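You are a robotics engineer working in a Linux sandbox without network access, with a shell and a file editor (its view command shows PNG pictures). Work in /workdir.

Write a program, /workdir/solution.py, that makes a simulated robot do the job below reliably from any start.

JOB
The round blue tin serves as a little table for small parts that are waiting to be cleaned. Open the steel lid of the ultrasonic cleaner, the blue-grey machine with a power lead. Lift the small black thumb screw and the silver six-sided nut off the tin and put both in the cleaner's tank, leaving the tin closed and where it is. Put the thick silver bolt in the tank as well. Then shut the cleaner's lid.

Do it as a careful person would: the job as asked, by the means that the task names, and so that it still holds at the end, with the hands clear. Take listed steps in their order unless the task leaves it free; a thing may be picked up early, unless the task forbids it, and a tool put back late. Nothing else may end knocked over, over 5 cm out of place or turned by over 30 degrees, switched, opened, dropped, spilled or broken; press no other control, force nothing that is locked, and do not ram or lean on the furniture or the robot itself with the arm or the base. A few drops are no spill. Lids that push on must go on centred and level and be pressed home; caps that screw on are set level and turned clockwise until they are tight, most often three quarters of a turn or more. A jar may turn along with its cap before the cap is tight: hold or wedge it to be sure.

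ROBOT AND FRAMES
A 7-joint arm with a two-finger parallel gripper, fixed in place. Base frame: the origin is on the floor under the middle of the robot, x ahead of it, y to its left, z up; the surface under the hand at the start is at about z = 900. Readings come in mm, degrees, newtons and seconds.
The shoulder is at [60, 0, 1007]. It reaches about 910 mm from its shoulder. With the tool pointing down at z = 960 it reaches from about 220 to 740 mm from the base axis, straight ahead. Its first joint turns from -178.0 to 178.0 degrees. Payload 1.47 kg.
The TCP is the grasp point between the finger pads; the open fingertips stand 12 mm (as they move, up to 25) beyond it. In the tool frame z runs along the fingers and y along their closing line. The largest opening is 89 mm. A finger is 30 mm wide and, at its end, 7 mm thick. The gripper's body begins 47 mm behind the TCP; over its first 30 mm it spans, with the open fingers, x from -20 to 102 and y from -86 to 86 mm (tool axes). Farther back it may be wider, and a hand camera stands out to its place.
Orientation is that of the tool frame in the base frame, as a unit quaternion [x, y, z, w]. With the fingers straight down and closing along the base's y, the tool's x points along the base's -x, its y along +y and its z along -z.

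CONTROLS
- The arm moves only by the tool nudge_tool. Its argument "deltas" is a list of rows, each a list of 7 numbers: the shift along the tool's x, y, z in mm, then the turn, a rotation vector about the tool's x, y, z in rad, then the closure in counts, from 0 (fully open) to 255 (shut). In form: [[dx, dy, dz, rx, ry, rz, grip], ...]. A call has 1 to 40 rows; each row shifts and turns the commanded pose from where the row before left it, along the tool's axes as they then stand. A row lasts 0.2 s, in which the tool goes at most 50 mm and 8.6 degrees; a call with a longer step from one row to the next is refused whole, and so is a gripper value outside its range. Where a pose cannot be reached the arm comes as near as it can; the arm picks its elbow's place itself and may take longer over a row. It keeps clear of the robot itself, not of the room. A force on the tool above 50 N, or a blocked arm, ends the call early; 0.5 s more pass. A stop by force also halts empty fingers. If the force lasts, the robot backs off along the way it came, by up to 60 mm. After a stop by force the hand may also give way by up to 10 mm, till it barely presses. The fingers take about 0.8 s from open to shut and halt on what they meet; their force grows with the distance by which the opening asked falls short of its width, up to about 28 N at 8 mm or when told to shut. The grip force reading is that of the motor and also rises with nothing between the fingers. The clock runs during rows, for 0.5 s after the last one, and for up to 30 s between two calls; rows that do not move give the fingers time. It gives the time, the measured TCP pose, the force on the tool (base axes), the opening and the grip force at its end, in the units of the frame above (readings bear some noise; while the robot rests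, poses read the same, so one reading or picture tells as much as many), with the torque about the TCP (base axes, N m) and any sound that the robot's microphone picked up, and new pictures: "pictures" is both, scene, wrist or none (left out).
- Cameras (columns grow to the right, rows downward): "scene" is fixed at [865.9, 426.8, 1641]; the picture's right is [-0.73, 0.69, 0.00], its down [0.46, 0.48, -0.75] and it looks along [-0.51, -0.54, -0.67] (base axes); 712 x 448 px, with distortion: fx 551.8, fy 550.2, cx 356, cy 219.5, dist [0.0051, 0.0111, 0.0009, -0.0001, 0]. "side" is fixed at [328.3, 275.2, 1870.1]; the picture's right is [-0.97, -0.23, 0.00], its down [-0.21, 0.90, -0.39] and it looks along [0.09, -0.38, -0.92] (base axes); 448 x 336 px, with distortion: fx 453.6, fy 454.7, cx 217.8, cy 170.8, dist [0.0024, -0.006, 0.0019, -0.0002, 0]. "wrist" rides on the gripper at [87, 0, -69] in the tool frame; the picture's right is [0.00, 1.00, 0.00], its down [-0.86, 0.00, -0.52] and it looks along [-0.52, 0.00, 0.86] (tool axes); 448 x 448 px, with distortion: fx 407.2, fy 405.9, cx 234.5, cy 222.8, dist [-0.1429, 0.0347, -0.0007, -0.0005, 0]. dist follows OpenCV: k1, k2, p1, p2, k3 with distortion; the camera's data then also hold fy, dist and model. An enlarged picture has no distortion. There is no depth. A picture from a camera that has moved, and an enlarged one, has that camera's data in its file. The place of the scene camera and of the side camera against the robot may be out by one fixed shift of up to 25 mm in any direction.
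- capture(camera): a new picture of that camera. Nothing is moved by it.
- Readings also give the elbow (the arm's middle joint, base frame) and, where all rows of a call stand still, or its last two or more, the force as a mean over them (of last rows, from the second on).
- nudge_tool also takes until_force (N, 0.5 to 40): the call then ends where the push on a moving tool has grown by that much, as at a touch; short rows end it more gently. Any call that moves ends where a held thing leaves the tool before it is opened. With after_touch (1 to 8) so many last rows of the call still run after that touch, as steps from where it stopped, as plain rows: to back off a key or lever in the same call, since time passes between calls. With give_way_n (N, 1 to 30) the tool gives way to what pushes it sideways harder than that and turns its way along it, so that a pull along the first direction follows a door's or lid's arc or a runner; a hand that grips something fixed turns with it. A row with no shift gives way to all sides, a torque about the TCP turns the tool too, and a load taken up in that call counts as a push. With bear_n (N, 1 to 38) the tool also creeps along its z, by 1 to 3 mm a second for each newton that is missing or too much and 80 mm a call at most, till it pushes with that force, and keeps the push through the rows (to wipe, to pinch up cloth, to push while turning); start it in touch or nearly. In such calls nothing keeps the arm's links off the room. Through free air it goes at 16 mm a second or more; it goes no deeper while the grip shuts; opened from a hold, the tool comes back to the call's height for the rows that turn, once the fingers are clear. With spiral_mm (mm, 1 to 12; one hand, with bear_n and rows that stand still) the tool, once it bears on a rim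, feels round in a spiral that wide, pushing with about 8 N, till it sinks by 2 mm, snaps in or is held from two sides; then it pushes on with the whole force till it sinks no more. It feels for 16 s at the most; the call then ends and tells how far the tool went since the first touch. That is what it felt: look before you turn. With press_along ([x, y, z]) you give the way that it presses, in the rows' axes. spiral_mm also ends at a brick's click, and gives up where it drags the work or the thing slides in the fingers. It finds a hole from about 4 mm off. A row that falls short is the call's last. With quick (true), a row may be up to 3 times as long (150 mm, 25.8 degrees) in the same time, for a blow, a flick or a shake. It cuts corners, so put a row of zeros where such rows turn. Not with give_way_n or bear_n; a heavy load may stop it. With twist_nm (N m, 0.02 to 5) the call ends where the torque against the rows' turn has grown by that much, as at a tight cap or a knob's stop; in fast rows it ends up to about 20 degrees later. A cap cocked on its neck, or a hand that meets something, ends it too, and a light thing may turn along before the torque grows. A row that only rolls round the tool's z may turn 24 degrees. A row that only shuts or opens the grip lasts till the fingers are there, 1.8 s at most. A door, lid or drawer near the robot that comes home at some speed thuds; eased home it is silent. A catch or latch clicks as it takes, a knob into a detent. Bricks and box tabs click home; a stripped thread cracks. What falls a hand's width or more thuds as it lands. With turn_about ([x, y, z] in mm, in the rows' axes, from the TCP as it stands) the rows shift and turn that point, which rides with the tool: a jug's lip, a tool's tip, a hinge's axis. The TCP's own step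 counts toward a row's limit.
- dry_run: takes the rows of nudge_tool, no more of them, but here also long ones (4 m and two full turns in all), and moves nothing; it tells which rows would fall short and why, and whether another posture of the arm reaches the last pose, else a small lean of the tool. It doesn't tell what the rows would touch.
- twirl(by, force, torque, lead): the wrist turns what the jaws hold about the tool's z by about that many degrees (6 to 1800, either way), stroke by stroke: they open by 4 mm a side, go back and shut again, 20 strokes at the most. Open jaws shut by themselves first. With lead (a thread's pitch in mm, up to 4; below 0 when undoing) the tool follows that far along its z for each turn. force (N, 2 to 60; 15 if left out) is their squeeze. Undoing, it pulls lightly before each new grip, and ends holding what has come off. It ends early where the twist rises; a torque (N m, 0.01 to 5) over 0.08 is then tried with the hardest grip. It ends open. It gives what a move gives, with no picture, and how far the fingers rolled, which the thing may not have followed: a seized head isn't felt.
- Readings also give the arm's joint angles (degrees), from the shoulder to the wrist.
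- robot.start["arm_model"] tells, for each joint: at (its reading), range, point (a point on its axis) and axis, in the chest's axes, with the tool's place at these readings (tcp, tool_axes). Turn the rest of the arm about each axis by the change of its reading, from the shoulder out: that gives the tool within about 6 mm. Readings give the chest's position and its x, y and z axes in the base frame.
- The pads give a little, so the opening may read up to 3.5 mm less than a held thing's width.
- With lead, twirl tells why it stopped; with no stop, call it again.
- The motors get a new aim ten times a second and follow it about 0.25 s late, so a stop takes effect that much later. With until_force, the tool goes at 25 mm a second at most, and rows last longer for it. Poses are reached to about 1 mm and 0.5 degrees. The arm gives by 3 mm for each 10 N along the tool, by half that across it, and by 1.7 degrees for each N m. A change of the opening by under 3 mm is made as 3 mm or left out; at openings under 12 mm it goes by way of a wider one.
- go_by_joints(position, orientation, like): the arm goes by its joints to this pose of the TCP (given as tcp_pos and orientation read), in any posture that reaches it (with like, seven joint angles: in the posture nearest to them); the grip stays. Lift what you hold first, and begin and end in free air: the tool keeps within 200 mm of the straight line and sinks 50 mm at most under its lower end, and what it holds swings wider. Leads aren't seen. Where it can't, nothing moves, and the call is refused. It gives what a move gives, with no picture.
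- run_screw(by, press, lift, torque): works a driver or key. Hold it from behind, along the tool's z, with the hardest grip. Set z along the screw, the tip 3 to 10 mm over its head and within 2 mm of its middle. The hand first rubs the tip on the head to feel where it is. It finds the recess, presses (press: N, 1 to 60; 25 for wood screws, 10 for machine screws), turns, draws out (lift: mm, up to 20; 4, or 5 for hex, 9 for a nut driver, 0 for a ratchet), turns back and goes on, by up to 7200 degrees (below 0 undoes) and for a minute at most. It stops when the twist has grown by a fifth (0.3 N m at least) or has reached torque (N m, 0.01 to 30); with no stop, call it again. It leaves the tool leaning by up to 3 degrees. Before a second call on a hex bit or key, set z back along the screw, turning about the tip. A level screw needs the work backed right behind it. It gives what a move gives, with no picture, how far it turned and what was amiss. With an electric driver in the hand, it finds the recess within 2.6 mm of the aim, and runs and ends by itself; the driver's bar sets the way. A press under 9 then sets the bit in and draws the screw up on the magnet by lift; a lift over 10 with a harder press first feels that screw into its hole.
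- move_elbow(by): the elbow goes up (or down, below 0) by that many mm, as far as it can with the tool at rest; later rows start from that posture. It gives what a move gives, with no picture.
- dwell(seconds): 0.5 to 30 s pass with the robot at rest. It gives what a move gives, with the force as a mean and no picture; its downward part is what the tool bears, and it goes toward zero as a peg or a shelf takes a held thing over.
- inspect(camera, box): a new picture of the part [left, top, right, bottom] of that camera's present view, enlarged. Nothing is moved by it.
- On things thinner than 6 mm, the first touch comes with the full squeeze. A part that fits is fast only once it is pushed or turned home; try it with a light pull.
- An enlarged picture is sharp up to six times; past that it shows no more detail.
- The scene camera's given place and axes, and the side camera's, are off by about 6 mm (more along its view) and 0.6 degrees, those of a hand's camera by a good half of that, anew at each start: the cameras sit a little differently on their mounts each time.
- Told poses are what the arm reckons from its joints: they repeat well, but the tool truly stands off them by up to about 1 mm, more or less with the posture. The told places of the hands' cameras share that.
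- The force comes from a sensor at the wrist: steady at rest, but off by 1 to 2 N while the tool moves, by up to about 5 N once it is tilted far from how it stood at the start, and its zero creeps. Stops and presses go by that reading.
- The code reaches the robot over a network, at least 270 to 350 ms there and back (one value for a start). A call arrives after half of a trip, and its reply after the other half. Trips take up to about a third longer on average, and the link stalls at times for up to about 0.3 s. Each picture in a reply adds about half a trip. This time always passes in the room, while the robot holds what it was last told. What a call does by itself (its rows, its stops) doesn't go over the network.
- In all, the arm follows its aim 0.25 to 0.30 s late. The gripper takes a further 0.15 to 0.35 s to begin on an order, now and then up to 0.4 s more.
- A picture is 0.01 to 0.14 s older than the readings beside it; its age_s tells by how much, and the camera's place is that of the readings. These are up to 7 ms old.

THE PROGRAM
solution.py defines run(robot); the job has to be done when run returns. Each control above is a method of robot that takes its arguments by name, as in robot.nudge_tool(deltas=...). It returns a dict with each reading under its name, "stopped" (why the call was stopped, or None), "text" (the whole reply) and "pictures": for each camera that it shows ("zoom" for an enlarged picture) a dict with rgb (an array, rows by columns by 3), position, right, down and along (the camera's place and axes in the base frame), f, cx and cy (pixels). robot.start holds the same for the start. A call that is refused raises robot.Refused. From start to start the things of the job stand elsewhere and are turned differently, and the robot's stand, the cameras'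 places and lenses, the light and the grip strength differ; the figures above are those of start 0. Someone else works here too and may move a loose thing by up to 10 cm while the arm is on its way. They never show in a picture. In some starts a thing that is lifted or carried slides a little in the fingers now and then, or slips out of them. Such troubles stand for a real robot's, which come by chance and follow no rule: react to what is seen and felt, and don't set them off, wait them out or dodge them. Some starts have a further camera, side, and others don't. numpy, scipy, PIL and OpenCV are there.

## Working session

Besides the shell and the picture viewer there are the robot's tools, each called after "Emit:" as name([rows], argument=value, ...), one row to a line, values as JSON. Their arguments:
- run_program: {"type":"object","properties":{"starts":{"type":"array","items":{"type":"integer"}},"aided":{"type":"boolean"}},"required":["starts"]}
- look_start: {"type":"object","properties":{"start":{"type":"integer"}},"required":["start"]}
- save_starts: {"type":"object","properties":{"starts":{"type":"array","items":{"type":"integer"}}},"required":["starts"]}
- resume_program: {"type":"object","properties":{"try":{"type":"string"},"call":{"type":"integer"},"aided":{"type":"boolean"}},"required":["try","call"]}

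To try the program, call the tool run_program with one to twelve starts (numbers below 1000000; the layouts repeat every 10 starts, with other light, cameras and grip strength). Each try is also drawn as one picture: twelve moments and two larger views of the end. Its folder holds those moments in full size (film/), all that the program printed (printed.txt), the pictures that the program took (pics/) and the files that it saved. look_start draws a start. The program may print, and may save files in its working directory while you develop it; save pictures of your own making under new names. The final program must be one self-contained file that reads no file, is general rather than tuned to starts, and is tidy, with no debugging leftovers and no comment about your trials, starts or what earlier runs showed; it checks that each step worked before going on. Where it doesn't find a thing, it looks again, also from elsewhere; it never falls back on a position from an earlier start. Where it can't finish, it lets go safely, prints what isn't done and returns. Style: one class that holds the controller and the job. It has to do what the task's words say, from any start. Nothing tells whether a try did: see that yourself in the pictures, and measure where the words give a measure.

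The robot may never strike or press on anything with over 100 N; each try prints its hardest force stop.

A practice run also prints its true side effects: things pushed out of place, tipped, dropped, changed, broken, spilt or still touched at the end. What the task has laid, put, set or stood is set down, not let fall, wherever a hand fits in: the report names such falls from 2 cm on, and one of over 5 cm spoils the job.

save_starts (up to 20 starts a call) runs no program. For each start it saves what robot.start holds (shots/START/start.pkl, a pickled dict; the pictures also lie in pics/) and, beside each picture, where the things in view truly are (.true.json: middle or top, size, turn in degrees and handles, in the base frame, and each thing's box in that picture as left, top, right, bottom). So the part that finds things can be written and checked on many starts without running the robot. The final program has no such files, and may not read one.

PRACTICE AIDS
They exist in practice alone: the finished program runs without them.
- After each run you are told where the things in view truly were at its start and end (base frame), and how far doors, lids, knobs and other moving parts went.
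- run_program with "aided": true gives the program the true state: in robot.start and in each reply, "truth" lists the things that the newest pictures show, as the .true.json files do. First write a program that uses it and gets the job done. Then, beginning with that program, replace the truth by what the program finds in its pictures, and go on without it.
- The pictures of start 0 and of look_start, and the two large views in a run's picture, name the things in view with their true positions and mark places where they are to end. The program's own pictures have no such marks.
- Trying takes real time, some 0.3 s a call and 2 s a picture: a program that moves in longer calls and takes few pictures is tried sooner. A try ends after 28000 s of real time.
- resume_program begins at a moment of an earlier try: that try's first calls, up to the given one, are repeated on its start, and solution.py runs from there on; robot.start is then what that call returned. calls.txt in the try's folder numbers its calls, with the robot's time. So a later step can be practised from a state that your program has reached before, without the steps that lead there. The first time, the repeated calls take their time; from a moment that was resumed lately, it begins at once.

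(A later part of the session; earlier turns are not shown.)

```bash
cd /workdir; ls; ls dev; wc -l dev/*.py; cat build.sh; cat dev/head.py dev/see.py
```

```text
build.sh
dev
m.png
m2.png
m_scene_0a.png
m_scene_0b.png
m_scene_10a.png
m_scene_10b.png
m_side_0.png
m_side_10.png
m_wrist_0.png
m_wrist_10.png
old
pics
runs
shots
solution.py
start0
summ.py
t.py
aided.py
base.py
collect.py
dbg.py
e1.py
e2.py
e3.py
geo.py
head.py
job.py
mont.py
motion.py
motion_dbg.py
parts.py
see.py
stress.py
summ.sh
t_arm.py
t_cache.py
t_cl.py
t_cl2.py
t_cl3.py
t_cov.py
t_kn.py
t_meas.py
t_meas2.py
t_opt.py
t_opt2.py
t_parts.py
t_plan.py
t_s.py
t_scr.py
t_sv.py
tail.py
vision.py
    76 dev/aided.py
    83 dev/base.py
    26 dev/collect.py
    46 dev/dbg.py
    33 dev/e1.py
    32 dev/e2.py
    19 dev/e3.py
    26 dev/geo.py
    88 dev/head.py
   165 dev/job.py
    12 dev/mont.py
   222 dev/motion.py
   196 dev/motion_dbg.py
   143 dev/parts.py
   125 dev/see.py
    47 dev/stress.py
    22 dev/t_arm.py
    20 dev/t_cache.py
    14 dev/t_cl.py
    12 dev/t_cl2.py
    12 dev/t_cl3.py
    15 dev/t_cov.py
    24 dev/t_kn.py
    24 dev/t_meas.py
    23 dev/t_meas2.py
    36 dev/t_opt.py
    28 dev/t_opt2.py
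    24 dev/t_parts.py
    37 dev/t_plan.py
     8 dev/t_s.py
    18 dev/t_scr.py
    19 dev/t_sv.py
     4 dev/tail.py
   194 dev/vision.py
  1873 total
#!/bin/sh
# usage: build.sh [debug|extra files]
cd /workdir && cat dev/head.py dev/see.py dev/parts.py dev/motion.py dev/vision.py dev/job.py dev/tail.py > solution.py
for f in "$@"; do cat dev/$f.py >> solution.py; done
python -m py_compile solution.py && rm -rf __pycache__
"""Put the thumb screw, the nut and the bolt into the ultrasonic cleaner and shut its lid.

Lengths are in mm, angles in degrees and forces in N; places are in the base frame.
The cleaner's own frame sits in the middle of the lid's hinge: x towards the knob, y along the hinge, z up.
"""
from itertools import product
from types import SimpleNamespace

import cv2
import numpy as np
from scipy import ndimage
from scipy.spatial.transform import Rotation

UP = np.array([0.0, 0.0, 1.0])
BENCH_Z = 900.0

# The cleaner, in its own frame.
HINGE_HEIGHT = 130.0
BODY_BOX = ((-3, -100, -130), (133, 100, -3))
KEY_BOX = ((133, 28, -72), (147, 56, -44))        # the start key, with room round it
LID_BOX = ((0, -94, -3), (129, 94, 3))
KNOB_BOX = ((95, -13, 0), (121, 13, 28))
LID_OUTLINE = (6.5, 128.0, 93.0, 2.0)             # back, front, half width, top
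KNOB = np.array([108.0, 0.0, 21.0])               # middle of the knob's head
KNOB_TOP = np.array([108.0, 0.0, 27.0])
KNOB_RADIUS = 12.0
TANK_FLOOR = np.array([67.0, 0.0, -69.0])         # its middle
TANK_HALF = np.array([42.0, 75.0])
RIM = np.array([67.0, 0.0, -4.0])                 # middle of the flat top round the tank
RIM_HALF = np.array([67.0, 100.0])
LID_OPEN = 98.0

# The tin and the parts.
TIN_RADIUS, TIN_HEIGHT = 37.0, 23.0
SCREW, NUT, BOLT = "thumb screw", "nut", "bolt"
THREAD_PITCH = 1.5

# The hand, in the tool frame.
FULL_OPENING = 88.7
FINGER_REACH = 25.0                               # nearly shut fingertips, beyond the TCP
LIFT_OFF = 0.5                                    # shut fingertips above a part's support
HOVER = 60.0
SHUT = 0.0

CLOSE_VIEW = (290, 250, 330, 210)                 # heights of the wrist camera, the best first
GREY_AND_BLUE = np.array([[1 / 3, -2.5], [1 / 3, 0], [1 / 3, 2.5]])


# ---------------------------------------------------------------------- geometry

def unit(v):
    return np.asarray(v, float) / np.linalg.norm(v)


def turn(axis, angle):
    return Rotation.from_rotvec(unit(axis) * np.radians(angle)).as_matrix()


def level(angle):
    """The level unit vector at this bearing."""
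    return np.array([np.cos(np.radians(angle)), np.sin(np.radians(angle)), 0.0])


def bearing(v):
    return np.degrees(np.arctan2(v[1], v[0]))


def wrap(angle, period=360.0):
    return (angle + period / 2) % period - period / 2


def attitude(heading, lean=0.0, towards=None):
    """Tool axes: fingers down, camera side at `heading`, then the tips swung out by `lean` to `towards`."""
    side = level(heading)
    upright = np.column_stack([side, np.cross(side, UP), -UP])
    return turn(np.cross(level(heading if towards is None else towards), UP), lean) @ upright


def finger_reach(opening):
    """How far the fingertips stand beyond the TCP: they move on an arc."""
    return FINGER_REACH - 57 + np.sqrt(57 ** 2 - (opening / 2 - 7.2) ** 2)


def box_distance(points, box):
    """Signed distance of points from a box given by two corners."""
    beyond = np.maximum(np.array(box[0]) - points, points - np.array(box[1]))
    return np.linalg.norm(np.maximum(beyond, 0), axis=-1) + np.minimum(beyond.max(axis=-1), 0)



# ---------------------------------------------------------------------- reading pictures

def camera_axes(picture):
    return np.column_stack([picture["right"], picture["down"], picture["along"]])


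def project(picture, points):
    """Columns and rows at which a picture shows base-frame points."""
    local = (points - picture["position"]) @ camera_axes(picture)
    x, y = np.moveaxis(local[..., :2] / np.maximum(local[..., 2:], 1.0), -1, 0)
    k1, k2, _, _, k3 = picture.get("dist", np.zeros(5))
    square = np.minimum(x * x + y * y, 1.5)
    gain = 1 + square * (k1 + square * (k2 + square * k3))
    return picture["cx"] + picture["f"] * gain * x, picture["cy"] + picture.get("fy", picture["f"]) * gain * y


def shows(picture, points):
    columns, rows = project(picture, points)
    height, width = picture["rgb"].shape[:2]
    return (columns >= 0) & (columns <= width - 1) & (rows >= 0) & (rows <= height - 1)


def colours_at(picture, points, detail):
    """Log of red, green and blue at base-frame points, smoothed so that `detail` is the finest that remains."""
    distance = np.linalg.norm(points.reshape(-1, 3).mean(axis=0) - picture["position"])
    blur = max(0.5 * detail * picture["f"] / distance, 0.4)
    image = np.log(cv2.GaussianBlur(np.float32(picture["rgb"]), (0, 0), blur) + 12)
    where = project(picture, points)[::-1]
    return np.stack([ndimage.map_coordinates(image[..., c], where, order=1, mode="nearest") for c in range(3)], -1)


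def plan_view(picture, middle, half, pitch, axes=np.eye(3)):
    """The picture redrawn on the level plane through `middle`: each cell's place and colour."""
    x, y = (np.arange(-int(h / pitch), int(h / pitch) + 1) * pitch for h in np.broadcast_to(half, 2))
    places = middle + np.stack(np.broadcast_arrays(x[None, :], y[:, None], 0.0), -1) @ axes.T
    return SimpleNamespace(places=places, colours=colours_at(picture, places, pitch), pitch=pitch,
                           shown=shows(picture, places), eye=picture["position"])


def ring_mean(view, image, inner, outer):
    """Round each cell, the mean of an image between two radii."""
    steps = np.arange(-int(outer / view.pitch), int(outer / view.pitch) + 1) * view.pitch
    radius = np.hypot(*np.meshgrid(steps, steps))
    kernel = np.float32((radius >= inner) & (radius <= outer))
    return cv2.filter2D(image, -1, kernel / kernel.sum(), borderType=cv2.BORDER_REPLICATE)


def peaks(view, score, floor, apart):
    """Cells where a score is highest for `apart` around and above `floor`, the best first."""
    top = (score == ndimage.maximum_filter(score, int(2 * apart / view.pitch) + 1)) & (score > floor) & view.shown
    return sorted(zip(*np.nonzero(top)), key=lambda cell: -score[cell])


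def bar_kernel(view, heading, length, width):
    """The cells covered by a bar at this heading."""
    reach = int(np.hypot(length, width) / 2 / view.pitch)
    x, y = np.meshgrid(*[np.arange(-reach, reach + 1) * view.pitch] * 2)
    cosine, sine, _ = level(heading)
    return np.uint8((np.abs(x * cosine + y * sine) <= length / 2) & (np.abs(y * cosine - x * sine) <= width / 2))


def bar_mean(view, image, heading, length, width):
    kernel = np.float32(bar_kernel(view, heading, length, width))
    return cv2.filter2D(image, -1, kernel / kernel.sum(), borderType=cv2.BORDER_REPLICATE)


def excess(view, image, length):
    """How much an image rises over its background; whatever runs straight for `length` counts as background."""
    lines = [bar_kernel(view, heading, length, view.pitch) for heading in range(0, 180, 10)]
    opened = [cv2.morphologyEx(image, cv2.MORPH_OPEN, line, borderType=cv2.BORDER_REPLICATE) for line in lines]
    return image - np.max(opened, axis=0)


def round_about(view, image, cell, radius, count=72):
    """An image's values on a circle round a cell."""
    offsets = np.array([level(angle)[1::-1] for angle in np.arange(count) * 360 / count]) * radius / view.pitch
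    return ndimage.map_coordinates(image, (cell + offsets).T, order=1, mode="nearest")


# ---------------------------------------------------------------------- finding things

def lid_contrast(picture, hinges, axes, gap):
    """For each supposed pose of the lid, the step in colour across its right, front, left and back edge."""
    back, front, half, top = LID_OUTLINE
    corners = np.array([[back, -half, top], [front, -half, top], [front, half, top], [back, half, top]])
    edges = np.roll(corners, -1, axis=0) - corners
    outline = corners[:, None] + np.linspace(0.08, 0.92, 14)[:, None] * edges[:, None]
    outwards = gap * np.array([unit(np.cross(edge, UP)) for edge in edges])[:, None]
    local = np.stack([outline - 3 * outwards, outline - outwards, outline + outwards])
    points = hinges[:, None, None, None] + np.einsum("nij,abcj->nabci", axes, local)
    deep, inner, outer = np.moveaxis(colours_at(picture, points, gap) @ GREY_AND_BLUE, 1, 0)
    step = np.linalg.norm(outer - inner, axis=-1) - np.linalg.norm(inner - deep, axis=-1)
    return (np.clip(step, -0.6, 0.6) * shows(picture, points[:, 2])).mean(axis=-1)


def spot_cleaners(picture, middle, half):
    """Dark knobs with the lid's outline round them, as (score, knob, heading), the best first."""
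    view = plan_view(picture, middle - 4 * UP, half, 2.0)
    grey = view.colours.mean(axis=-1)
    darkness = ring_mean(view, grey, 15, 19) - ring_mean(view, grey, 0, 9)
    shifts = np.array(list(product((-5, 0, 5), (-5, 0, 5), (4,))))
    headings = np.arange(0.0, 360, 4)
    axes = np.tile([turn(UP, heading) for heading in headings], (len(shifts), 1, 1))
    bare = np.array([[[x, y, LID_OUTLINE[3]] for y in (-78, -55, -32, 32, 55, 78)] for x in range(20, 120, 24)])
    found = []
    for cell in peaks(view, darkness, 0.25, 20)[:30]:
        knobs = np.repeat(view.places[cell] + shifts, len(headings), axis=0)
        sides = lid_contrast(picture, knobs - axes @ KNOB, axes, 5.0)
        face = colours_at(picture, knobs[:, None, None] + np.einsum("nij,abj->nabi", axes, bare - KNOB), 6.0)
        clutter = sum(np.abs(np.diff(face @ GREY_AND_BLUE, axis=axis)).mean(axis=(1, 2, 3)) for axis in (1, 2))
        score = np.maximum(sides + 0.1, 0.01).prod(axis=1) ** 0.25 - clutter
        found.append((score.max(), knobs[score.argmax()], headings[score.argmax() % len(headings)]))
    return sorted(found, key=lambda guess: -guess[0])


def find_knob(picture, near):
    """The middle of the knob's top, seen from above."""
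    view = plan_view(picture, near, 35, 0.3)
    grey = view.colours.mean(axis=-1)
    step = (ring_mean(view, grey, KNOB_RADIUS + 0.3, KNOB_RADIUS + 2)
            - ring_mean(view, grey, KNOB_RADIUS - 2, KNOB_RADIUS - 0.3))
    cells = peaks(view, step, 0.35, 10)
    return view.places[cells[0]] if cells else None
```

```bash
cd /workdir; cat dev/parts.py
```

```text
def find_tin(picture, middle, half):
    """The middle of the tin's top: a disc much bluer than all round it."""
    view = plan_view(picture, middle, half, 1.5)
    blue = view.colours[..., 2] - view.colours[..., 0]
    step = ring_mean(view, blue, 0.6 * TIN_RADIUS, TIN_RADIUS) - ring_mean(view, blue, TIN_RADIUS + 1, TIN_RADIUS + 14)
    cells = peaks(view, step, 0.45, 30)
    return view.places[cells[0]] if cells else None


def spot_parts(name, picture, middle, half):
    """Places that are worth a closer look for a part, the most likely first."""
    view = plan_view(picture, middle, half, 1.5)
    length = 75 if name == BOLT else 36
    value = view.colours.max(axis=-1)
    bright, dark = excess(view, view.colours.min(axis=-1), length), excess(view, -value, length)
    clutter = np.float32(value < np.percentile(value[view.shown], 75) - 0.8)
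    if name == BOLT:
        marked = np.minimum(bright + dark, 0.25)
        score = np.max([3 * bar_mean(view, marked - clutter, heading, 54, 9) - 2 * bar_mean(view, marked, heading, 80, 26)
                        for heading in range(0, 180, 10)], axis=0)
    else:
        marked = np.minimum(dark, 0.7) if name == SCREW else np.minimum(bright, 0.4)
        score = ring_mean(view, marked, 0, 8) - ring_mean(view, bright + dark, 16, 24)
    score -= 0.5 * ring_mean(view, clutter, 16, 26)
    return [view.places[cell] for cell in peaks(view, score, 0.02, 25)]


def spot_changes(before, picture, middle, half):
    """Places where a small thing has come or gone between two pictures from one pose, the plainest first."""
    old, view = (plan_view(shot, middle, half, 1.0) for shot in (before, picture))
    colours = view.colours - np.median((view.colours - old.colours)[view.shown], axis=0)
    lightest, darkest = (extreme(old.colours, (3, 3, 1)) for extreme in (ndimage.maximum_filter, ndimage.minimum_filter))
    change = np.clip(np.maximum(colours - lightest, darkest - colours).max(axis=-1), 0, 0.3) * old.shown * view.shown
    score = ring_mean(view, change, 0, 8) - ring_mean(view, change, 16, 24)
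    LAST[:] = view, score, change
    return [view.places[cell] for cell in peaks(view, score, 0.015, 25)]


LAST = []
def grip(heading, width, opening, cost=0.0, shifts=(-10, -5, 0, 5, 10)):
    """A way to take a part: the hand's heading, the part's width when held and the opening to come down with.

    `shifts` are the places along the tool's x, from the middle of the pads, at which the part may lie.
    """
    return SimpleNamespace(heading=heading, width=width, opening=opening, cost=cost, shifts=shifts)


def sighting(place, height, grips):
    """A part as seen: where it is to be gripped, how high that is above its support, and the ways to take it."""
    return SimpleNamespace(place=place, height=height, grips=grips)


def measure_screw(picture, middle, room):
    """The thumb screw: a small black thing on its own, round from above, or with its shank out if it lies.

    `room` gives the distance of places from the cleaner, whose wall and shadow do not count as neighbours.
    """
    view = plan_view(picture, middle, 60, 0.5)
    value, to_wall = view.colours.max(axis=-1), room(view.places)
    blue = view.colours[..., 2] - view.colours[..., 0]
    blackness = excess(view, -value, 36) + excess(view, -blue, 36) - excess(view, value, 36)
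    black = ndimage.binary_fill_holes(ndimage.binary_closing(ndimage.grey_closing(blackness, 6) > 0.48, iterations=2))
    labels, count = ndimage.label(ndimage.binary_opening(black, iterations=3) & view.shown & (to_wall > 0))
    for label in range(1, count + 1):
        blob = labels == label
        depth, gap = (ndimage.distance_transform_edt(mask) * view.pitch for mask in (blob, ~blob))
        apart = (value > np.percentile(value[blob], 25) + 0.25) | (to_wall < 8)
        places = view.places[blob]
        if apart[(gap > 2) & (gap < 4)].mean() < 0.9 or not 150 < len(places) * view.pitch ** 2 < 350:
            continue
        core = depth > 0.8 * depth.max()
        head = view.places[core].mean(axis=0)
        spread = np.linalg.norm(places - head, axis=1)
        if spread.max() < 12.5 and depth.max() > 6.4:
            collar, rim = (round_about(view, value, np.argwhere(core).mean(axis=0), r).mean() for r in (4, 6.5))
            height = 12 if collar > rim + 0.4 else 22
            return sighting(head, height, [grip(heading, 16.5, 29.5) for heading in range(0, 360, 15)])
        if 13 < spread.max() < 26 and depth.max() > 4.7:
            shank = bearing(places[spread > 12].mean(axis=0) - head)
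            ways = ((0, 16.5, 29.5), (-20, 16.5, 32), (20, 16.5, 32), (-40, 16.5, 37), (40, 16.5, 37), (90, 26, 44))
            grips = [grip(shank + angle + skew, width, opening, cost=abs(skew) / 2.5, shifts=(-5, 0, 5))
                     for angle, (skew, width, opening) in product((0, 180), ways)]
            return sighting(head + 2 * level(shank), 7, grips)
    return None


def measure_nut(picture, middle, room):
    """The nut: a bright ring round a hole or, on edge, a bright flat at `middle` that is not on the bolt's head."""
    view = plan_view(picture, middle, 50, 0.4)
    view.shown &= room(view.places) > 2
    white = view.colours.min(axis=-1)
    face, hole, outside = (ring_mean(view, white, *radii) for radii in ((4.8, 7.5), (0, 3.5), (9.8, 12)))
    for cell in peaks(view, 2 * face - hole - outside, 0.4, 10):
        if np.mean(round_about(view, white, cell, 6) > round_about(view, white, cell, 11) + 0.05) > 0.8 \
                and face[cell] > hole[cell] + 0.2:
            corners = np.abs(round_about(view, white, cell, 8.6) - round_about(view, white, cell, 10.5))
            corner = -np.degrees(np.angle(np.fft.fft(corners)[6])) / 6
            grips = [grip(corner + angle, 16, 29, cost=2 * abs(wrap(angle, 60))) for angle in range(0, 360, 10)]
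            return sighting(view.places[cell], 4, grips)
    for cell in peaks(view, hole - outside, 0.2, 10):
        place = view.places[cell]
        if np.linalg.norm(place - middle) < 15 and round_about(view, white, cell, 7.5).max() < hole[cell] - 0.12:
            bolt = measure_bolt(picture, middle, room)
            if bolt is None or np.linalg.norm(bolt.place + 25 * level(bolt.grips[0].heading) - place) > 8:
                return sighting(place, 8, [grip(heading, 18, 30) for heading in range(0, 360, 15)])
    return None


def measure_bolt(picture, middle, room):
    """The bolt: a long band that ripples with the pitch of its thread, and the bright flat of the head at one end."""
    fine = plan_view(picture, middle, 56, 0.25)
    grey = fine.colours.mean(axis=-1)
    grey = (grey - cv2.GaussianBlur(grey, (0, 0), THREAD_PITCH / 2 / fine.pitch)) * (room(fine.places) > 0)
    view = plan_view(picture, middle, 56, 0.5)
    bands = []
    for heading in range(0, 180, 10):
        phase = np.float32(2 * np.pi / THREAD_PITCH * (fine.places - middle) @ level(heading))
        waves = [cv2.GaussianBlur(grey * wave(phase), (0, 0), 1.0 / fine.pitch)[::2, ::2] for wave in (np.cos, np.sin)]
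        ripple = cv2.morphologyEx(np.hypot(*waves), cv2.MORPH_OPEN, bar_kernel(view, heading, 12, view.pitch))
        bands.append((bar_mean(view, ripple, heading, 44, 5), ripple))
    score, ripple = max(bands, key=lambda band: band[0].max())
    labels, _ = ndimage.label(ripple > 0.45 * score.max())
    places = view.places[labels == max(labels.flat[score.argmax()], 1)]
    if score.max() < 0.007 or len(places) < 100:
        return None
    centre = places.mean(axis=0)
    along = np.linalg.svd(places - centre, full_matrices=False)[2][0]
    ends = np.percentile((places - centre) @ along, [0.5, 99.5])
    if not 43 < np.ptp(ends) < 60:
        return None
    shank = centre + ends.mean() * along
    flats = colours_at(picture, shank + np.outer([-29, 29], along), 3.0).min(axis=-1)
    along *= np.sign(flats[1] - flats[0])
    ways = ((0, 22), (-20, 32), (20, 32), (-40, 48), (40, 48))
    grips = [grip(bearing(side * along) + skew, 10, opening, cost=abs(skew), shifts=(0, 5 * side, 10 * side))
             for side, (skew, opening) in product((1, -1), ways)]
    end_on = [grip(bearing(along) + angle, 58, 72, cost=45) for angle in (-90, 90)]
    return sighting(shank + 4 * along, 6.7, grips + end_on)


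MEASURE = {SCREW: measure_screw, NUT: measure_nut, BOLT: measure_bolt}
```

```bash
cd /workdir; cat dev/motion.py
```

```text
class CleanerJob:
    """Drives the arm, reads the cameras and does the job step by step."""

    def __init__(self, robot):
        self.robot = robot
        self.reading = robot.start
        self.opening_asked = FULL_OPENING
        self.bench_z = BENCH_Z
        self.hinge = self.cleaner_axes = self.heading = None
        self.lid_angle = 0.0
        self.tin = None
        self.overviews = []
        self.last_seen = {}
        self.taken_from = None
        self.mount_error = np.zeros(3)
        self.empty_tank = None
        self.tank_content = np.zeros((0, 3))
        self.measure_arm(robot.start["arm_model"], np.array(robot.start["chest position"]))
        wrist = robot.start["pictures"]["wrist"]
        self.camera_offset = self.axes.T @ (wrist["position"] - self.tcp)

    # ------------------------------------------------------------------ arm model and clearance

    def measure_arm(self, model, chest):
        """Take the link sizes from the robot's own description."""
        point, axis = np.array(model["point"]), np.array(model["axis"])
        self.shoulder = chest + point[1]
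        self.upper_arm = np.linalg.norm(point[3] - point[1])
        self.forearm = np.linalg.norm(point[4] - point[3])
        self.forearm_bend = np.degrees(np.arccos(unit(point[4] - point[3]) @ unit(axis[4])))
        hand = np.array(model["tcp"]) - point[5]
        self.hand_length = hand @ axis[6]
        self.wrist_offset = np.linalg.norm(hand - self.hand_length * axis[6])

    def azimuth(self, place):
        return bearing(place - self.shoulder)

    def radius(self, place):
        return np.linalg.norm((place - self.shoulder)[:2])

    def arm_shape(self, place, axes):
        """Spheres round the arm with its elbow up, and the reach that is left to spare."""
        z = axes[:, 2]
        knee = place - self.hand_length * z
        along = level(self.azimuth(knee))
        for _ in range(3):
            wrist = knee - self.wrist_offset * unit(along - (along @ z) * z)
            span = np.linalg.norm(wrist - self.shoulder)
            right = unit(np.cross(wrist - self.shoulder, UP))
            cosine = (self.upper_arm ** 2 + span ** 2 - self.forearm ** 2) / (2 * self.upper_arm * span)
            rise = turn(right, np.degrees(np.arccos(np.clip(cosine, -1, 1))))
            elbow = self.shoulder + self.upper_arm * rise @ unit(wrist - self.shoulder)
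            along = turn(right, -self.forearm_bend) @ unit(wrist - elbow)
        spheres = [self.shoulder + f * (elbow - self.shoulder) for f in (0.5, 0.75)]
        spheres += [elbow + side * right for side in (-70, -35, 0, 40, 80, 115)]
        spheres += [wrist - back * along + side * right for back in range(0, 281, 40) for side in (0, 60)]
        spheres += [knee, knee + 45 * z]
        return np.array(spheres), self.upper_arm + self.forearm - span

    @staticmethod
    def hand_outline(opening):
        """Points on the outside of the fingers, the gripper's body and the camera, in the tool frame."""
        z = np.arange(FINGER_REACH, -170, -12.0)
        stages = [-170, -135, -90, -62, -36, -10, FINGER_REACH]
        half = opening / 2
        back = np.interp(z, stages, [-42, -57, -57, -27, -18, -15, -15])
        front = np.interp(z, stages, [42, 40, 33, 27, 18, 15, 15])
        width = np.interp(z, stages, [55, 52, 55, 56 + half / 2, half + 33, half + 12, half + 7])
        between = half * (z > -30)
        rings = [np.column_stack([back + f * (front - back), np.copysign(np.maximum(abs(s) * width, between), s), z])
                 for f, s in product((0, 0.5, 1), (-1, -0.5, 0, 0.5, 1))]
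        return np.vstack(rings + [list(product((70, 90, 108), (-16, 16), (-50, -75, -95)))])

    def gap_to_cleaner(self, points):
        """Distance of each point from the cleaner, with its lid as it stands."""
        local = (points - self.hinge) @ self.cleaner_axes
        on_lid = local @ turn([0, -1, 0], self.lid_angle)
        return np.min([box_distance(local, BODY_BOX), box_distance(local, KEY_BOX),
                       box_distance(on_lid, LID_BOX), box_distance(on_lid, KNOB_BOX)], axis=0)

    def clearance(self, place, axes, opening, reserve=8.0):
        """Least distance of hand and arm from the cleaner; negative if they meet it or have no reach in reserve."""
        spheres, spare = self.arm_shape(place, axes)
        if spare < reserve:
            return -np.inf
        if self.hinge is None:
            return np.inf
        hand = place + self.hand_outline(opening) @ axes.T
        return min(self.gap_to_cleaner(hand).min(), self.gap_to_cleaner(spheres).min() - 58)

    def on_cleaner(self, local, lid_angle=0.0):
        """Base-frame place of points given in the cleaner's frame, swung with the lid by `lid_angle`."""
        return self.hinge + np.asarray(local, float) @ (self.cleaner_axes @ turn([0, -1, 0], lid_angle)).T

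    # ------------------------------------------------------------------ moving

    @property
    def tcp(self):
        return np.array(self.reading["tcp_pos"], float)

    @property
    def axes(self):
        return Rotation.from_quat(self.reading["orientation"]).as_matrix()

    @staticmethod
    def closure(opening):
        """Gripper counts for an opening."""
        return float(np.interp(opening, [0.0, 11.9, 36.8, 71.9, FULL_OPENING], [255, 220, 150, 50, 0]))

    def follow(self, poses, **options):
        """Send one row for each (place, axes). True if nothing stopped the move."""
        place, axes, rows = self.tcp, self.axes, []
        for next_place, next_axes in poses:
            spin = Rotation.from_matrix(axes.T @ next_axes).as_rotvec()
            rows.append([*(axes.T @ (next_place - place)).tolist(), *spin.tolist(), self.closure(self.opening_asked)])
            place, axes = next_place, next_axes
        for first in range(0, len(rows), 40):
            self.reading = self.robot.nudge_tool(deltas=rows[first:first + 40], **options)
            if self.reading["stopped"]:
                return False
        return True

    def between(self, start, end, share):
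        """The pose part way between two; the camera side swings round by the front, off the wrist's stops."""
        parts = []
        for place, axes in (start, end):
            swing = np.cross(-UP, axes[:, 2])
            tilt = swing / np.sinc(np.arcsin(np.linalg.norm(swing)) / np.pi)
            heading = bearing(Rotation.from_rotvec(-tilt).apply(axes[:, 0]))
            parts.append(np.r_[place, tilt, wrap(heading - self.azimuth(place))])
        mix = parts[0] + share * (parts[1] - parts[0])
        return mix[:3], Rotation.from_rotvec(mix[3:6]).as_matrix() @ attitude(self.azimuth(mix[:3]) + mix[6])

    def line(self, start, end, step):
        """Poses along a straight line, at most `step` and a row's turn apart."""
        marks = [self.between(start, end, share) for share in np.linspace(0, 1, 5)]
        spin = 4 * max(Rotation.from_matrix(a[1].T @ b[1]).magnitude() for a, b in zip(marks, marks[1:]))
        count = int(max(np.linalg.norm(end[0] - start[0]) / step, np.degrees(spin) / 6.5)) + 1
        return [self.between(start, end, (i + 1) / count) for i in range(count)]

    def go_straight(self, place, axes=None, step=25.0, **options):
        end = (place, self.axes if axes is None else axes)
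        return self.follow(self.line((self.tcp, self.axes), end, step), **options)

    def route(self, place, axes):
        """The lowest way to a pose that keeps hand and arm well clear of the cleaner, or None."""
        start, end = (self.tcp, self.axes), (place, axes)
        opening = max(self.opening_asked, self.reading["opening"])
        at_ends = max(min(self.clearance(*pose, opening, reserve=0) for pose in (start, end)) - 2, 1)

        def is_clear(pose, margin):
            from_ends = min(np.linalg.norm(pose[0] - start[0]), np.linalg.norm(pose[0] - end[0]))
            return self.clearance(*pose, opening, reserve=0) >= min(margin, at_ends + from_ends / 4)

        legs = ((0.6, 1), (0.3, 1), (0, 0.4), (0, 0.7), (0, 1), (0.3, 0.7))
        for margin, turns, height, shares in product((20, 8), (None, (1, 1), (0, 0)), (0, 175, 230, 290, 350), legs):
            places = [start[0] + share * (place - start[0]) for share in shares]
            vias = [(np.r_[via[:2], max(via[2], self.bench_z + height)], self.between(start, end, share)[1])
                    for via, share in zip(places, turns or shares)]
            stops = [start, *vias, end]
            poses = [pose for a, b in zip(stops, stops[1:]) for pose in self.line(a, b, 30.0)]
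            if all(is_clear(pose, margin) for pose in poses):
                return poses
        return None

    def travel(self, place, axes, **options):
        """Go to a pose through free air. True if the tool arrived."""
        poses = self.route(place, axes)
        return poses is not None and self.follow(poses, **options) and np.linalg.norm(self.tcp - place) < 8

    def unwind(self, place, axes):
        """Go by the joints to a pose above the work, with the elbow up and the wrist far from its stops."""
        azimuth = self.azimuth(place - self.hand_length * axes[:, 2])
        like = [azimuth, 0, 0, 80, 0, 90, wrap(azimuth - bearing(axes[:, 0]))]
        try:
            self.reading = self.robot.go_by_joints(position=place.tolist(), like=[float(a) for a in like],
                                                   orientation=Rotation.from_matrix(axes).as_quat().tolist())
        except self.robot.Refused:
            return False
        return not self.reading["stopped"]

    def centre_elbow(self):
        """The elbow lags behind sideways moves; bring it back in line so that it stays clear of the open lid."""
        sideways = level(self.azimuth(self.tcp - self.hand_length * self.axes[:, 2]) + 90)
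        if abs((self.reading["elbow"] - self.shoulder) @ sideways) > 25:
            self.unwind(self.tcp, self.axes)

    def set_jaws(self, opening):
        """Open or shut the fingers and return the opening that they reach."""
        self.opening_asked = opening
        self.reading = self.robot.nudge_tool(deltas=[[0.0] * 6 + [self.closure(opening)]] * 2)
        return self.reading["opening"]

    def feel_down(self, place, axes, early):
        """Lower the tool until it touches, slowly from `early` above `place`. Returns how far above that it stops."""
        if self.go_straight(place + early * UP, axes, step=5.0, until_force=5):
            self.go_straight(place - 12 * UP, axes, step=1.5, until_force=3)
        return self.tcp[2] - place[2]

    def draw_back(self, place, axes):
        """Go straight up to a pose, also if a part leaves the fingers on the way."""
        if not self.go_straight(place, axes, step=10.0):
            self.go_straight(place, axes, step=10.0)

    def view_pose(self, target, distances, headings=(0, 30, -30, 60, -60, 90, -90), leans=(22, 32, 15, 44)):
        """A pose with the wrist camera straight above `target`: the first one that is clear and within reach."""
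        for distance, offset, lean in product(distances, headings, leans):
            axes = attitude(self.azimuth(target) + offset, lean)
            place = target + distance * UP - axes @ self.camera_offset
            if self.clearance(place, axes, FULL_OPENING) > 25:
                return place, axes
        return None

    def move_over(self, target, distances, **options):
        """Bring the wrist camera above a target and take the fingers out of its view. True if that worked."""
        pose = self.view_pose(target, distances, **options)
        if pose is None or not self.travel(*pose):
            return False
        if self.opening_asked != FULL_OPENING:
            self.set_jaws(FULL_OPENING)
        return True
```

```bash
cd /workdir; cat dev/vision.py
```

```text
    # ------------------------------------------------------------------ looking

    def corrected(self, picture):
        return {**picture, "position": picture["position"] + camera_axes(picture) @ self.mount_error}

    def look(self):
        return self.corrected(self.robot.capture(camera="wrist")["pictures"]["wrist"])

    def enlarge(self, picture, target, half):
        """An enlarged view of what lies within `half` of a target in the wrist picture just taken."""
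        size = half * picture["f"] / ((target - picture["position"]) @ picture["along"])
        middle = np.array(project(picture, target))
        box = np.clip([middle - size, middle + size], 0, picture["rgb"].shape[1::-1])
        reply = self.robot.inspect(camera="wrist", box=box.round().astype(int).ravel().tolist())
        return self.corrected(reply["pictures"]["zoom"])

    def below(self, picture, height):
        """The point straight under the camera, at a height above the bench."""
        return np.r_[picture["position"][:2], self.bench_z + height]

    def locate_cleaner(self):
        """Look from above at whatever seems to be the cleaner in the first pictures, then all along the bench."""
        ahead = np.array([400, 0, self.bench_z + HINGE_HEIGHT + KNOB[2]])
        guesses = [guess for picture in self.robot.start["pictures"].values()
                   for guess in spot_cleaners(picture, ahead, 560) if 250 < self.radius(guess[1]) < 700]
        knobs = [knob for _, knob, _ in sorted(guesses, key=lambda guess: -guess[0])[:5]]
        for knob in knobs + [turn(UP, angle) @ (ahead + [120, 0, 0]) for angle in (0, 30, -30, 60, -60)]:
            pose = self.view_pose(knob, CLOSE_VIEW)
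            if pose is not None and self.unwind(*pose):
                found = spot_cleaners(self.look(), knob, 200)
                if found and found[0][0] > 0.27 and self.measure_cleaner(*found[0][1:]):
                    return
        raise RuntimeError("the cleaner is nowhere to be seen")

    def measure_cleaner(self, knob, heading):
        """Fix the cleaner's pose, and with it how the wrist camera sits on its mount. True if that worked.

        An error of the mount turns with the hand while the knob stays put, so views at three headings part the two.
        """
        top, views = knob + KNOB_TOP - KNOB, []
        for offset in (-80, 80, 0):
            if not self.move_over(top, CLOSE_VIEW, headings=(offset, 0.7 * offset)):
                return False
            picture = self.look()
            views.append((picture, find_knob(self.enlarge(picture, top, 45), top)))
        if any(seen is None for _, seen in views):
            return False
        terms = np.vstack([np.c_[np.eye(2), -camera_axes(picture)[:2, :2]] for picture, _ in views])
        solution, misfit = np.linalg.lstsq(terms, np.concatenate([seen[:2] for _, seen in views]), rcond=None)[:2]

        picture, seen = views[-1]
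        trials = np.array(list(product((-1, 0, 1), (-1, 0, 1), np.arange(-15, 16, 1.5), np.arange(-4, 4, 0.2))))
        axes = Rotation.from_euler("z", heading + trials[:, 3], degrees=True).as_matrix()
        best = lid_contrast(picture, seen + trials[:, :3] - axes @ KNOB_TOP, axes, 1.2).sum(axis=1).argmax()
        if misfit[0] > 4:
            return False
        camera_high = np.clip(trials[best, 2], -7, 7)
        self.mount_error = np.r_[solution[2:], 0] - camera_high * UP @ camera_axes(picture)
        self.bench_z += trials[best, 2] - camera_high
        self.heading, self.cleaner_axes = heading + trials[best, 3], axes[best]
        self.hinge = np.r_[solution[:2], self.bench_z + HINGE_HEIGHT + KNOB_TOP[2]] - self.cleaner_axes @ KNOB_TOP
        return True

    def measure_lid(self):
        """The angle at which the lid's outline fits best, near the angle at which it was let go if it fits there."""
        if not self.move_over(self.on_cleaner([80, 0, 0]), (340, 300)):
            raise RuntimeError("the camera cannot get above the lid")
        angles = np.arange(-4.0, 105, 0.5)
        axes = np.array([self.cleaner_axes @ turn([0, -1, 0], angle) for angle in angles])
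        sides = lid_contrast(self.look(), np.tile(self.hinge, (len(angles), 1)), axes, 1.5)[:, :3]
        score = np.maximum(sides + 0.1, 0.01).prod(axis=1) ** (1 / 3)
        return max(angles[(score + 0.3 * (np.abs(angles - self.lid_angle) < 12)).argmax()], 0.0)

    def view_tank(self):
        if not self.move_over(self.on_cleaner(TANK_FLOOR), (350, 380)):
            raise RuntimeError("the camera cannot get above the tank")
        return self.look()

    def covered(self, picture, middle, half):
        """The square millimetres of a level patch of the cleaner on which something lies, as offsets from `middle`."""
        middle = self.on_cleaner(middle)
        before, now = (plan_view(shot, middle, half, 1.0, self.cleaner_axes) for shot in (self.empty_tank, picture))
        edges = ndimage.gaussian_gradient_magnitude((now.colours - before.colours).mean(axis=-1), 1.0)
        blobs = ndimage.binary_fill_holes(ndimage.binary_closing(edges > 0.045, iterations=2))
        return (now.places[ndimage.binary_opening(blobs, iterations=3)] - middle) @ self.cleaner_axes

    def arrived(self, name):
        """Look into the tank. True if one more part lies there; one that lies on the rim is noted for the next try."""
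        picture = self.view_tank()
        before, self.tank_content = self.tank_content, self.covered(picture, TANK_FLOOR, TANK_HALF - 4)
        on_top = self.covered(picture, RIM, RIM_HALF - 3)
        on_rim = on_top[np.any(np.abs(on_top[:, :2]) > TANK_HALF + 8, axis=1)]
        if len(on_rim) > 70:
            self.last_seen[name] = self.on_cleaner(RIM + np.median(on_rim, axis=0))
        return len(self.tank_content) > len(before) + 150

    def stations(self, centre):
        """Places from above which to look at the bench: a centre, then wider and wider rings round it."""
        chosen = []
        for spread, count in ((0, 1), (230, 6), (440, 12)):
            for angle in np.arange(count) * 360 / count:
                wanted = centre + spread * level(self.heading - angle)
                station = self.shoulder + np.clip(self.radius(wanted), 320, 700) * level(self.azimuth(wanted))
                station[2] = self.bench_z
                in_front = (station - self.on_cleaner(TANK_FLOOR)) @ level(self.heading) > 0
                if in_front and all(np.linalg.norm(station - other) > 150 for other in chosen):
                    chosen.append(station)
        return chosen

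    def look_down(self, station):
        return self.look() if self.move_over(station, (420, 380), leans=(28, 36, 44)) else None

    def survey(self):
        """Picture the bench, to find the tin and to tell later on where a lost part has come to lie."""
        for station in self.stations(self.on_cleaner([230, 0, 0])):
            picture = self.look_down(station)
            if picture is not None:
                self.overviews.append((station, picture))
                if self.tin is None:
                    self.tin = find_tin(picture, self.below(picture, TIN_HEIGHT), 260)
        if self.tin is None:
            raise RuntimeError("the tin is nowhere to be seen")

    def support(self, place):
        """The height of what a part at this place rests on: the tank's floor, the rim, the tin or the bench."""
        offset = np.abs((place - self.on_cleaner(RIM)) @ self.cleaner_axes)[:2]
        if np.all(offset < RIM_HALF):
            return self.on_cleaner(TANK_FLOOR if np.all(offset < TANK_HALF - 4) else RIM)[2]
        return self.tin[2] if np.linalg.norm((place - self.tin)[:2]) < TIN_RADIUS else self.bench_z

    def in_plain_view(self, picture, place):
        """True if a picture shows a place and the cleaner is not in the way."""
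        return shows(picture, place) and self.gap_to_cleaner(np.linspace(place, picture["position"], 100)).min() > 3

    def measure(self, name, closeup, place):
        return MEASURE[name](closeup, place, self.gap_to_cleaner)

    def likely_places(self, name):
        """Where a part was last seen or ought to be, then whatever a search of the bench turns up.

        A part that has gone from where it was is looked for only where something has changed since the survey.
        """
        if name in self.last_seen or name != BOLT:
            yield self.last_seen.get(name, self.tin)
        for station, before in self.overviews:
            picture = self.look_down(station)
            if picture is None:
                continue
            area = (self.below(picture, 8), 280)
            if name in self.last_seen:
                guesses = spot_changes(before, picture, *area)
            else:
                guesses = spot_parts(name, picture, *(area if name == BOLT else (self.tin - 15 * UP, 140)))
            guesses = [guess for guess in guesses if self.in_plain_view(picture, guess)][:5]
            if name not in self.last_seen:
                parts = [self.measure(name, self.enlarge(picture, guess, 62), guess) for guess in guesses]
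                guesses = [part.place for part in parts if part is not None]
            yield from guesses

    def sight_part(self, name, place):
        """Bring the camera straight above a part and measure it and what is next to it; None if it is not there."""
        for _ in range(4):
            place = np.r_[place[:2], self.support(place) + 10]
            if not self.move_over(place, CLOSE_VIEW):
                return None
            picture = self.look()
            tin = find_tin(picture, self.below(picture, TIN_HEIGHT), 120)
            self.tin = self.tin if tin is None else tin
            closeup = self.enlarge(picture, place, 62)
            part = self.measure(name, closeup, place)
            if part is None or not self.in_plain_view(picture, part.place):
                return None
            if np.linalg.norm(part.place - place) < 8:
                part.name, part.support = name, self.support(part.place)
                part.place[2] = part.support + part.height
                others = [self.measure(other, closeup, place) for other in (SCREW, NUT) if other != name]
                part.obstacles = [(np.r_[other.place[:2], self.support(other.place) + other.height + 4], 10)
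                                  for other in others if other is not None] + [(self.tin, TIN_RADIUS)]
                return part
            place = part.place
        return None

    def find_part(self, name):
        searched = []
        for place in self.likely_places(name):
            if all(np.linalg.norm((place - other)[:2]) > 6 for other in searched):
                searched.append(place)
                part = self.sight_part(name, place)
                if part is not None:
                    self.last_seen[name] = part.place
                    return part
        raise RuntimeError(f"the {name} is nowhere to be seen")
```

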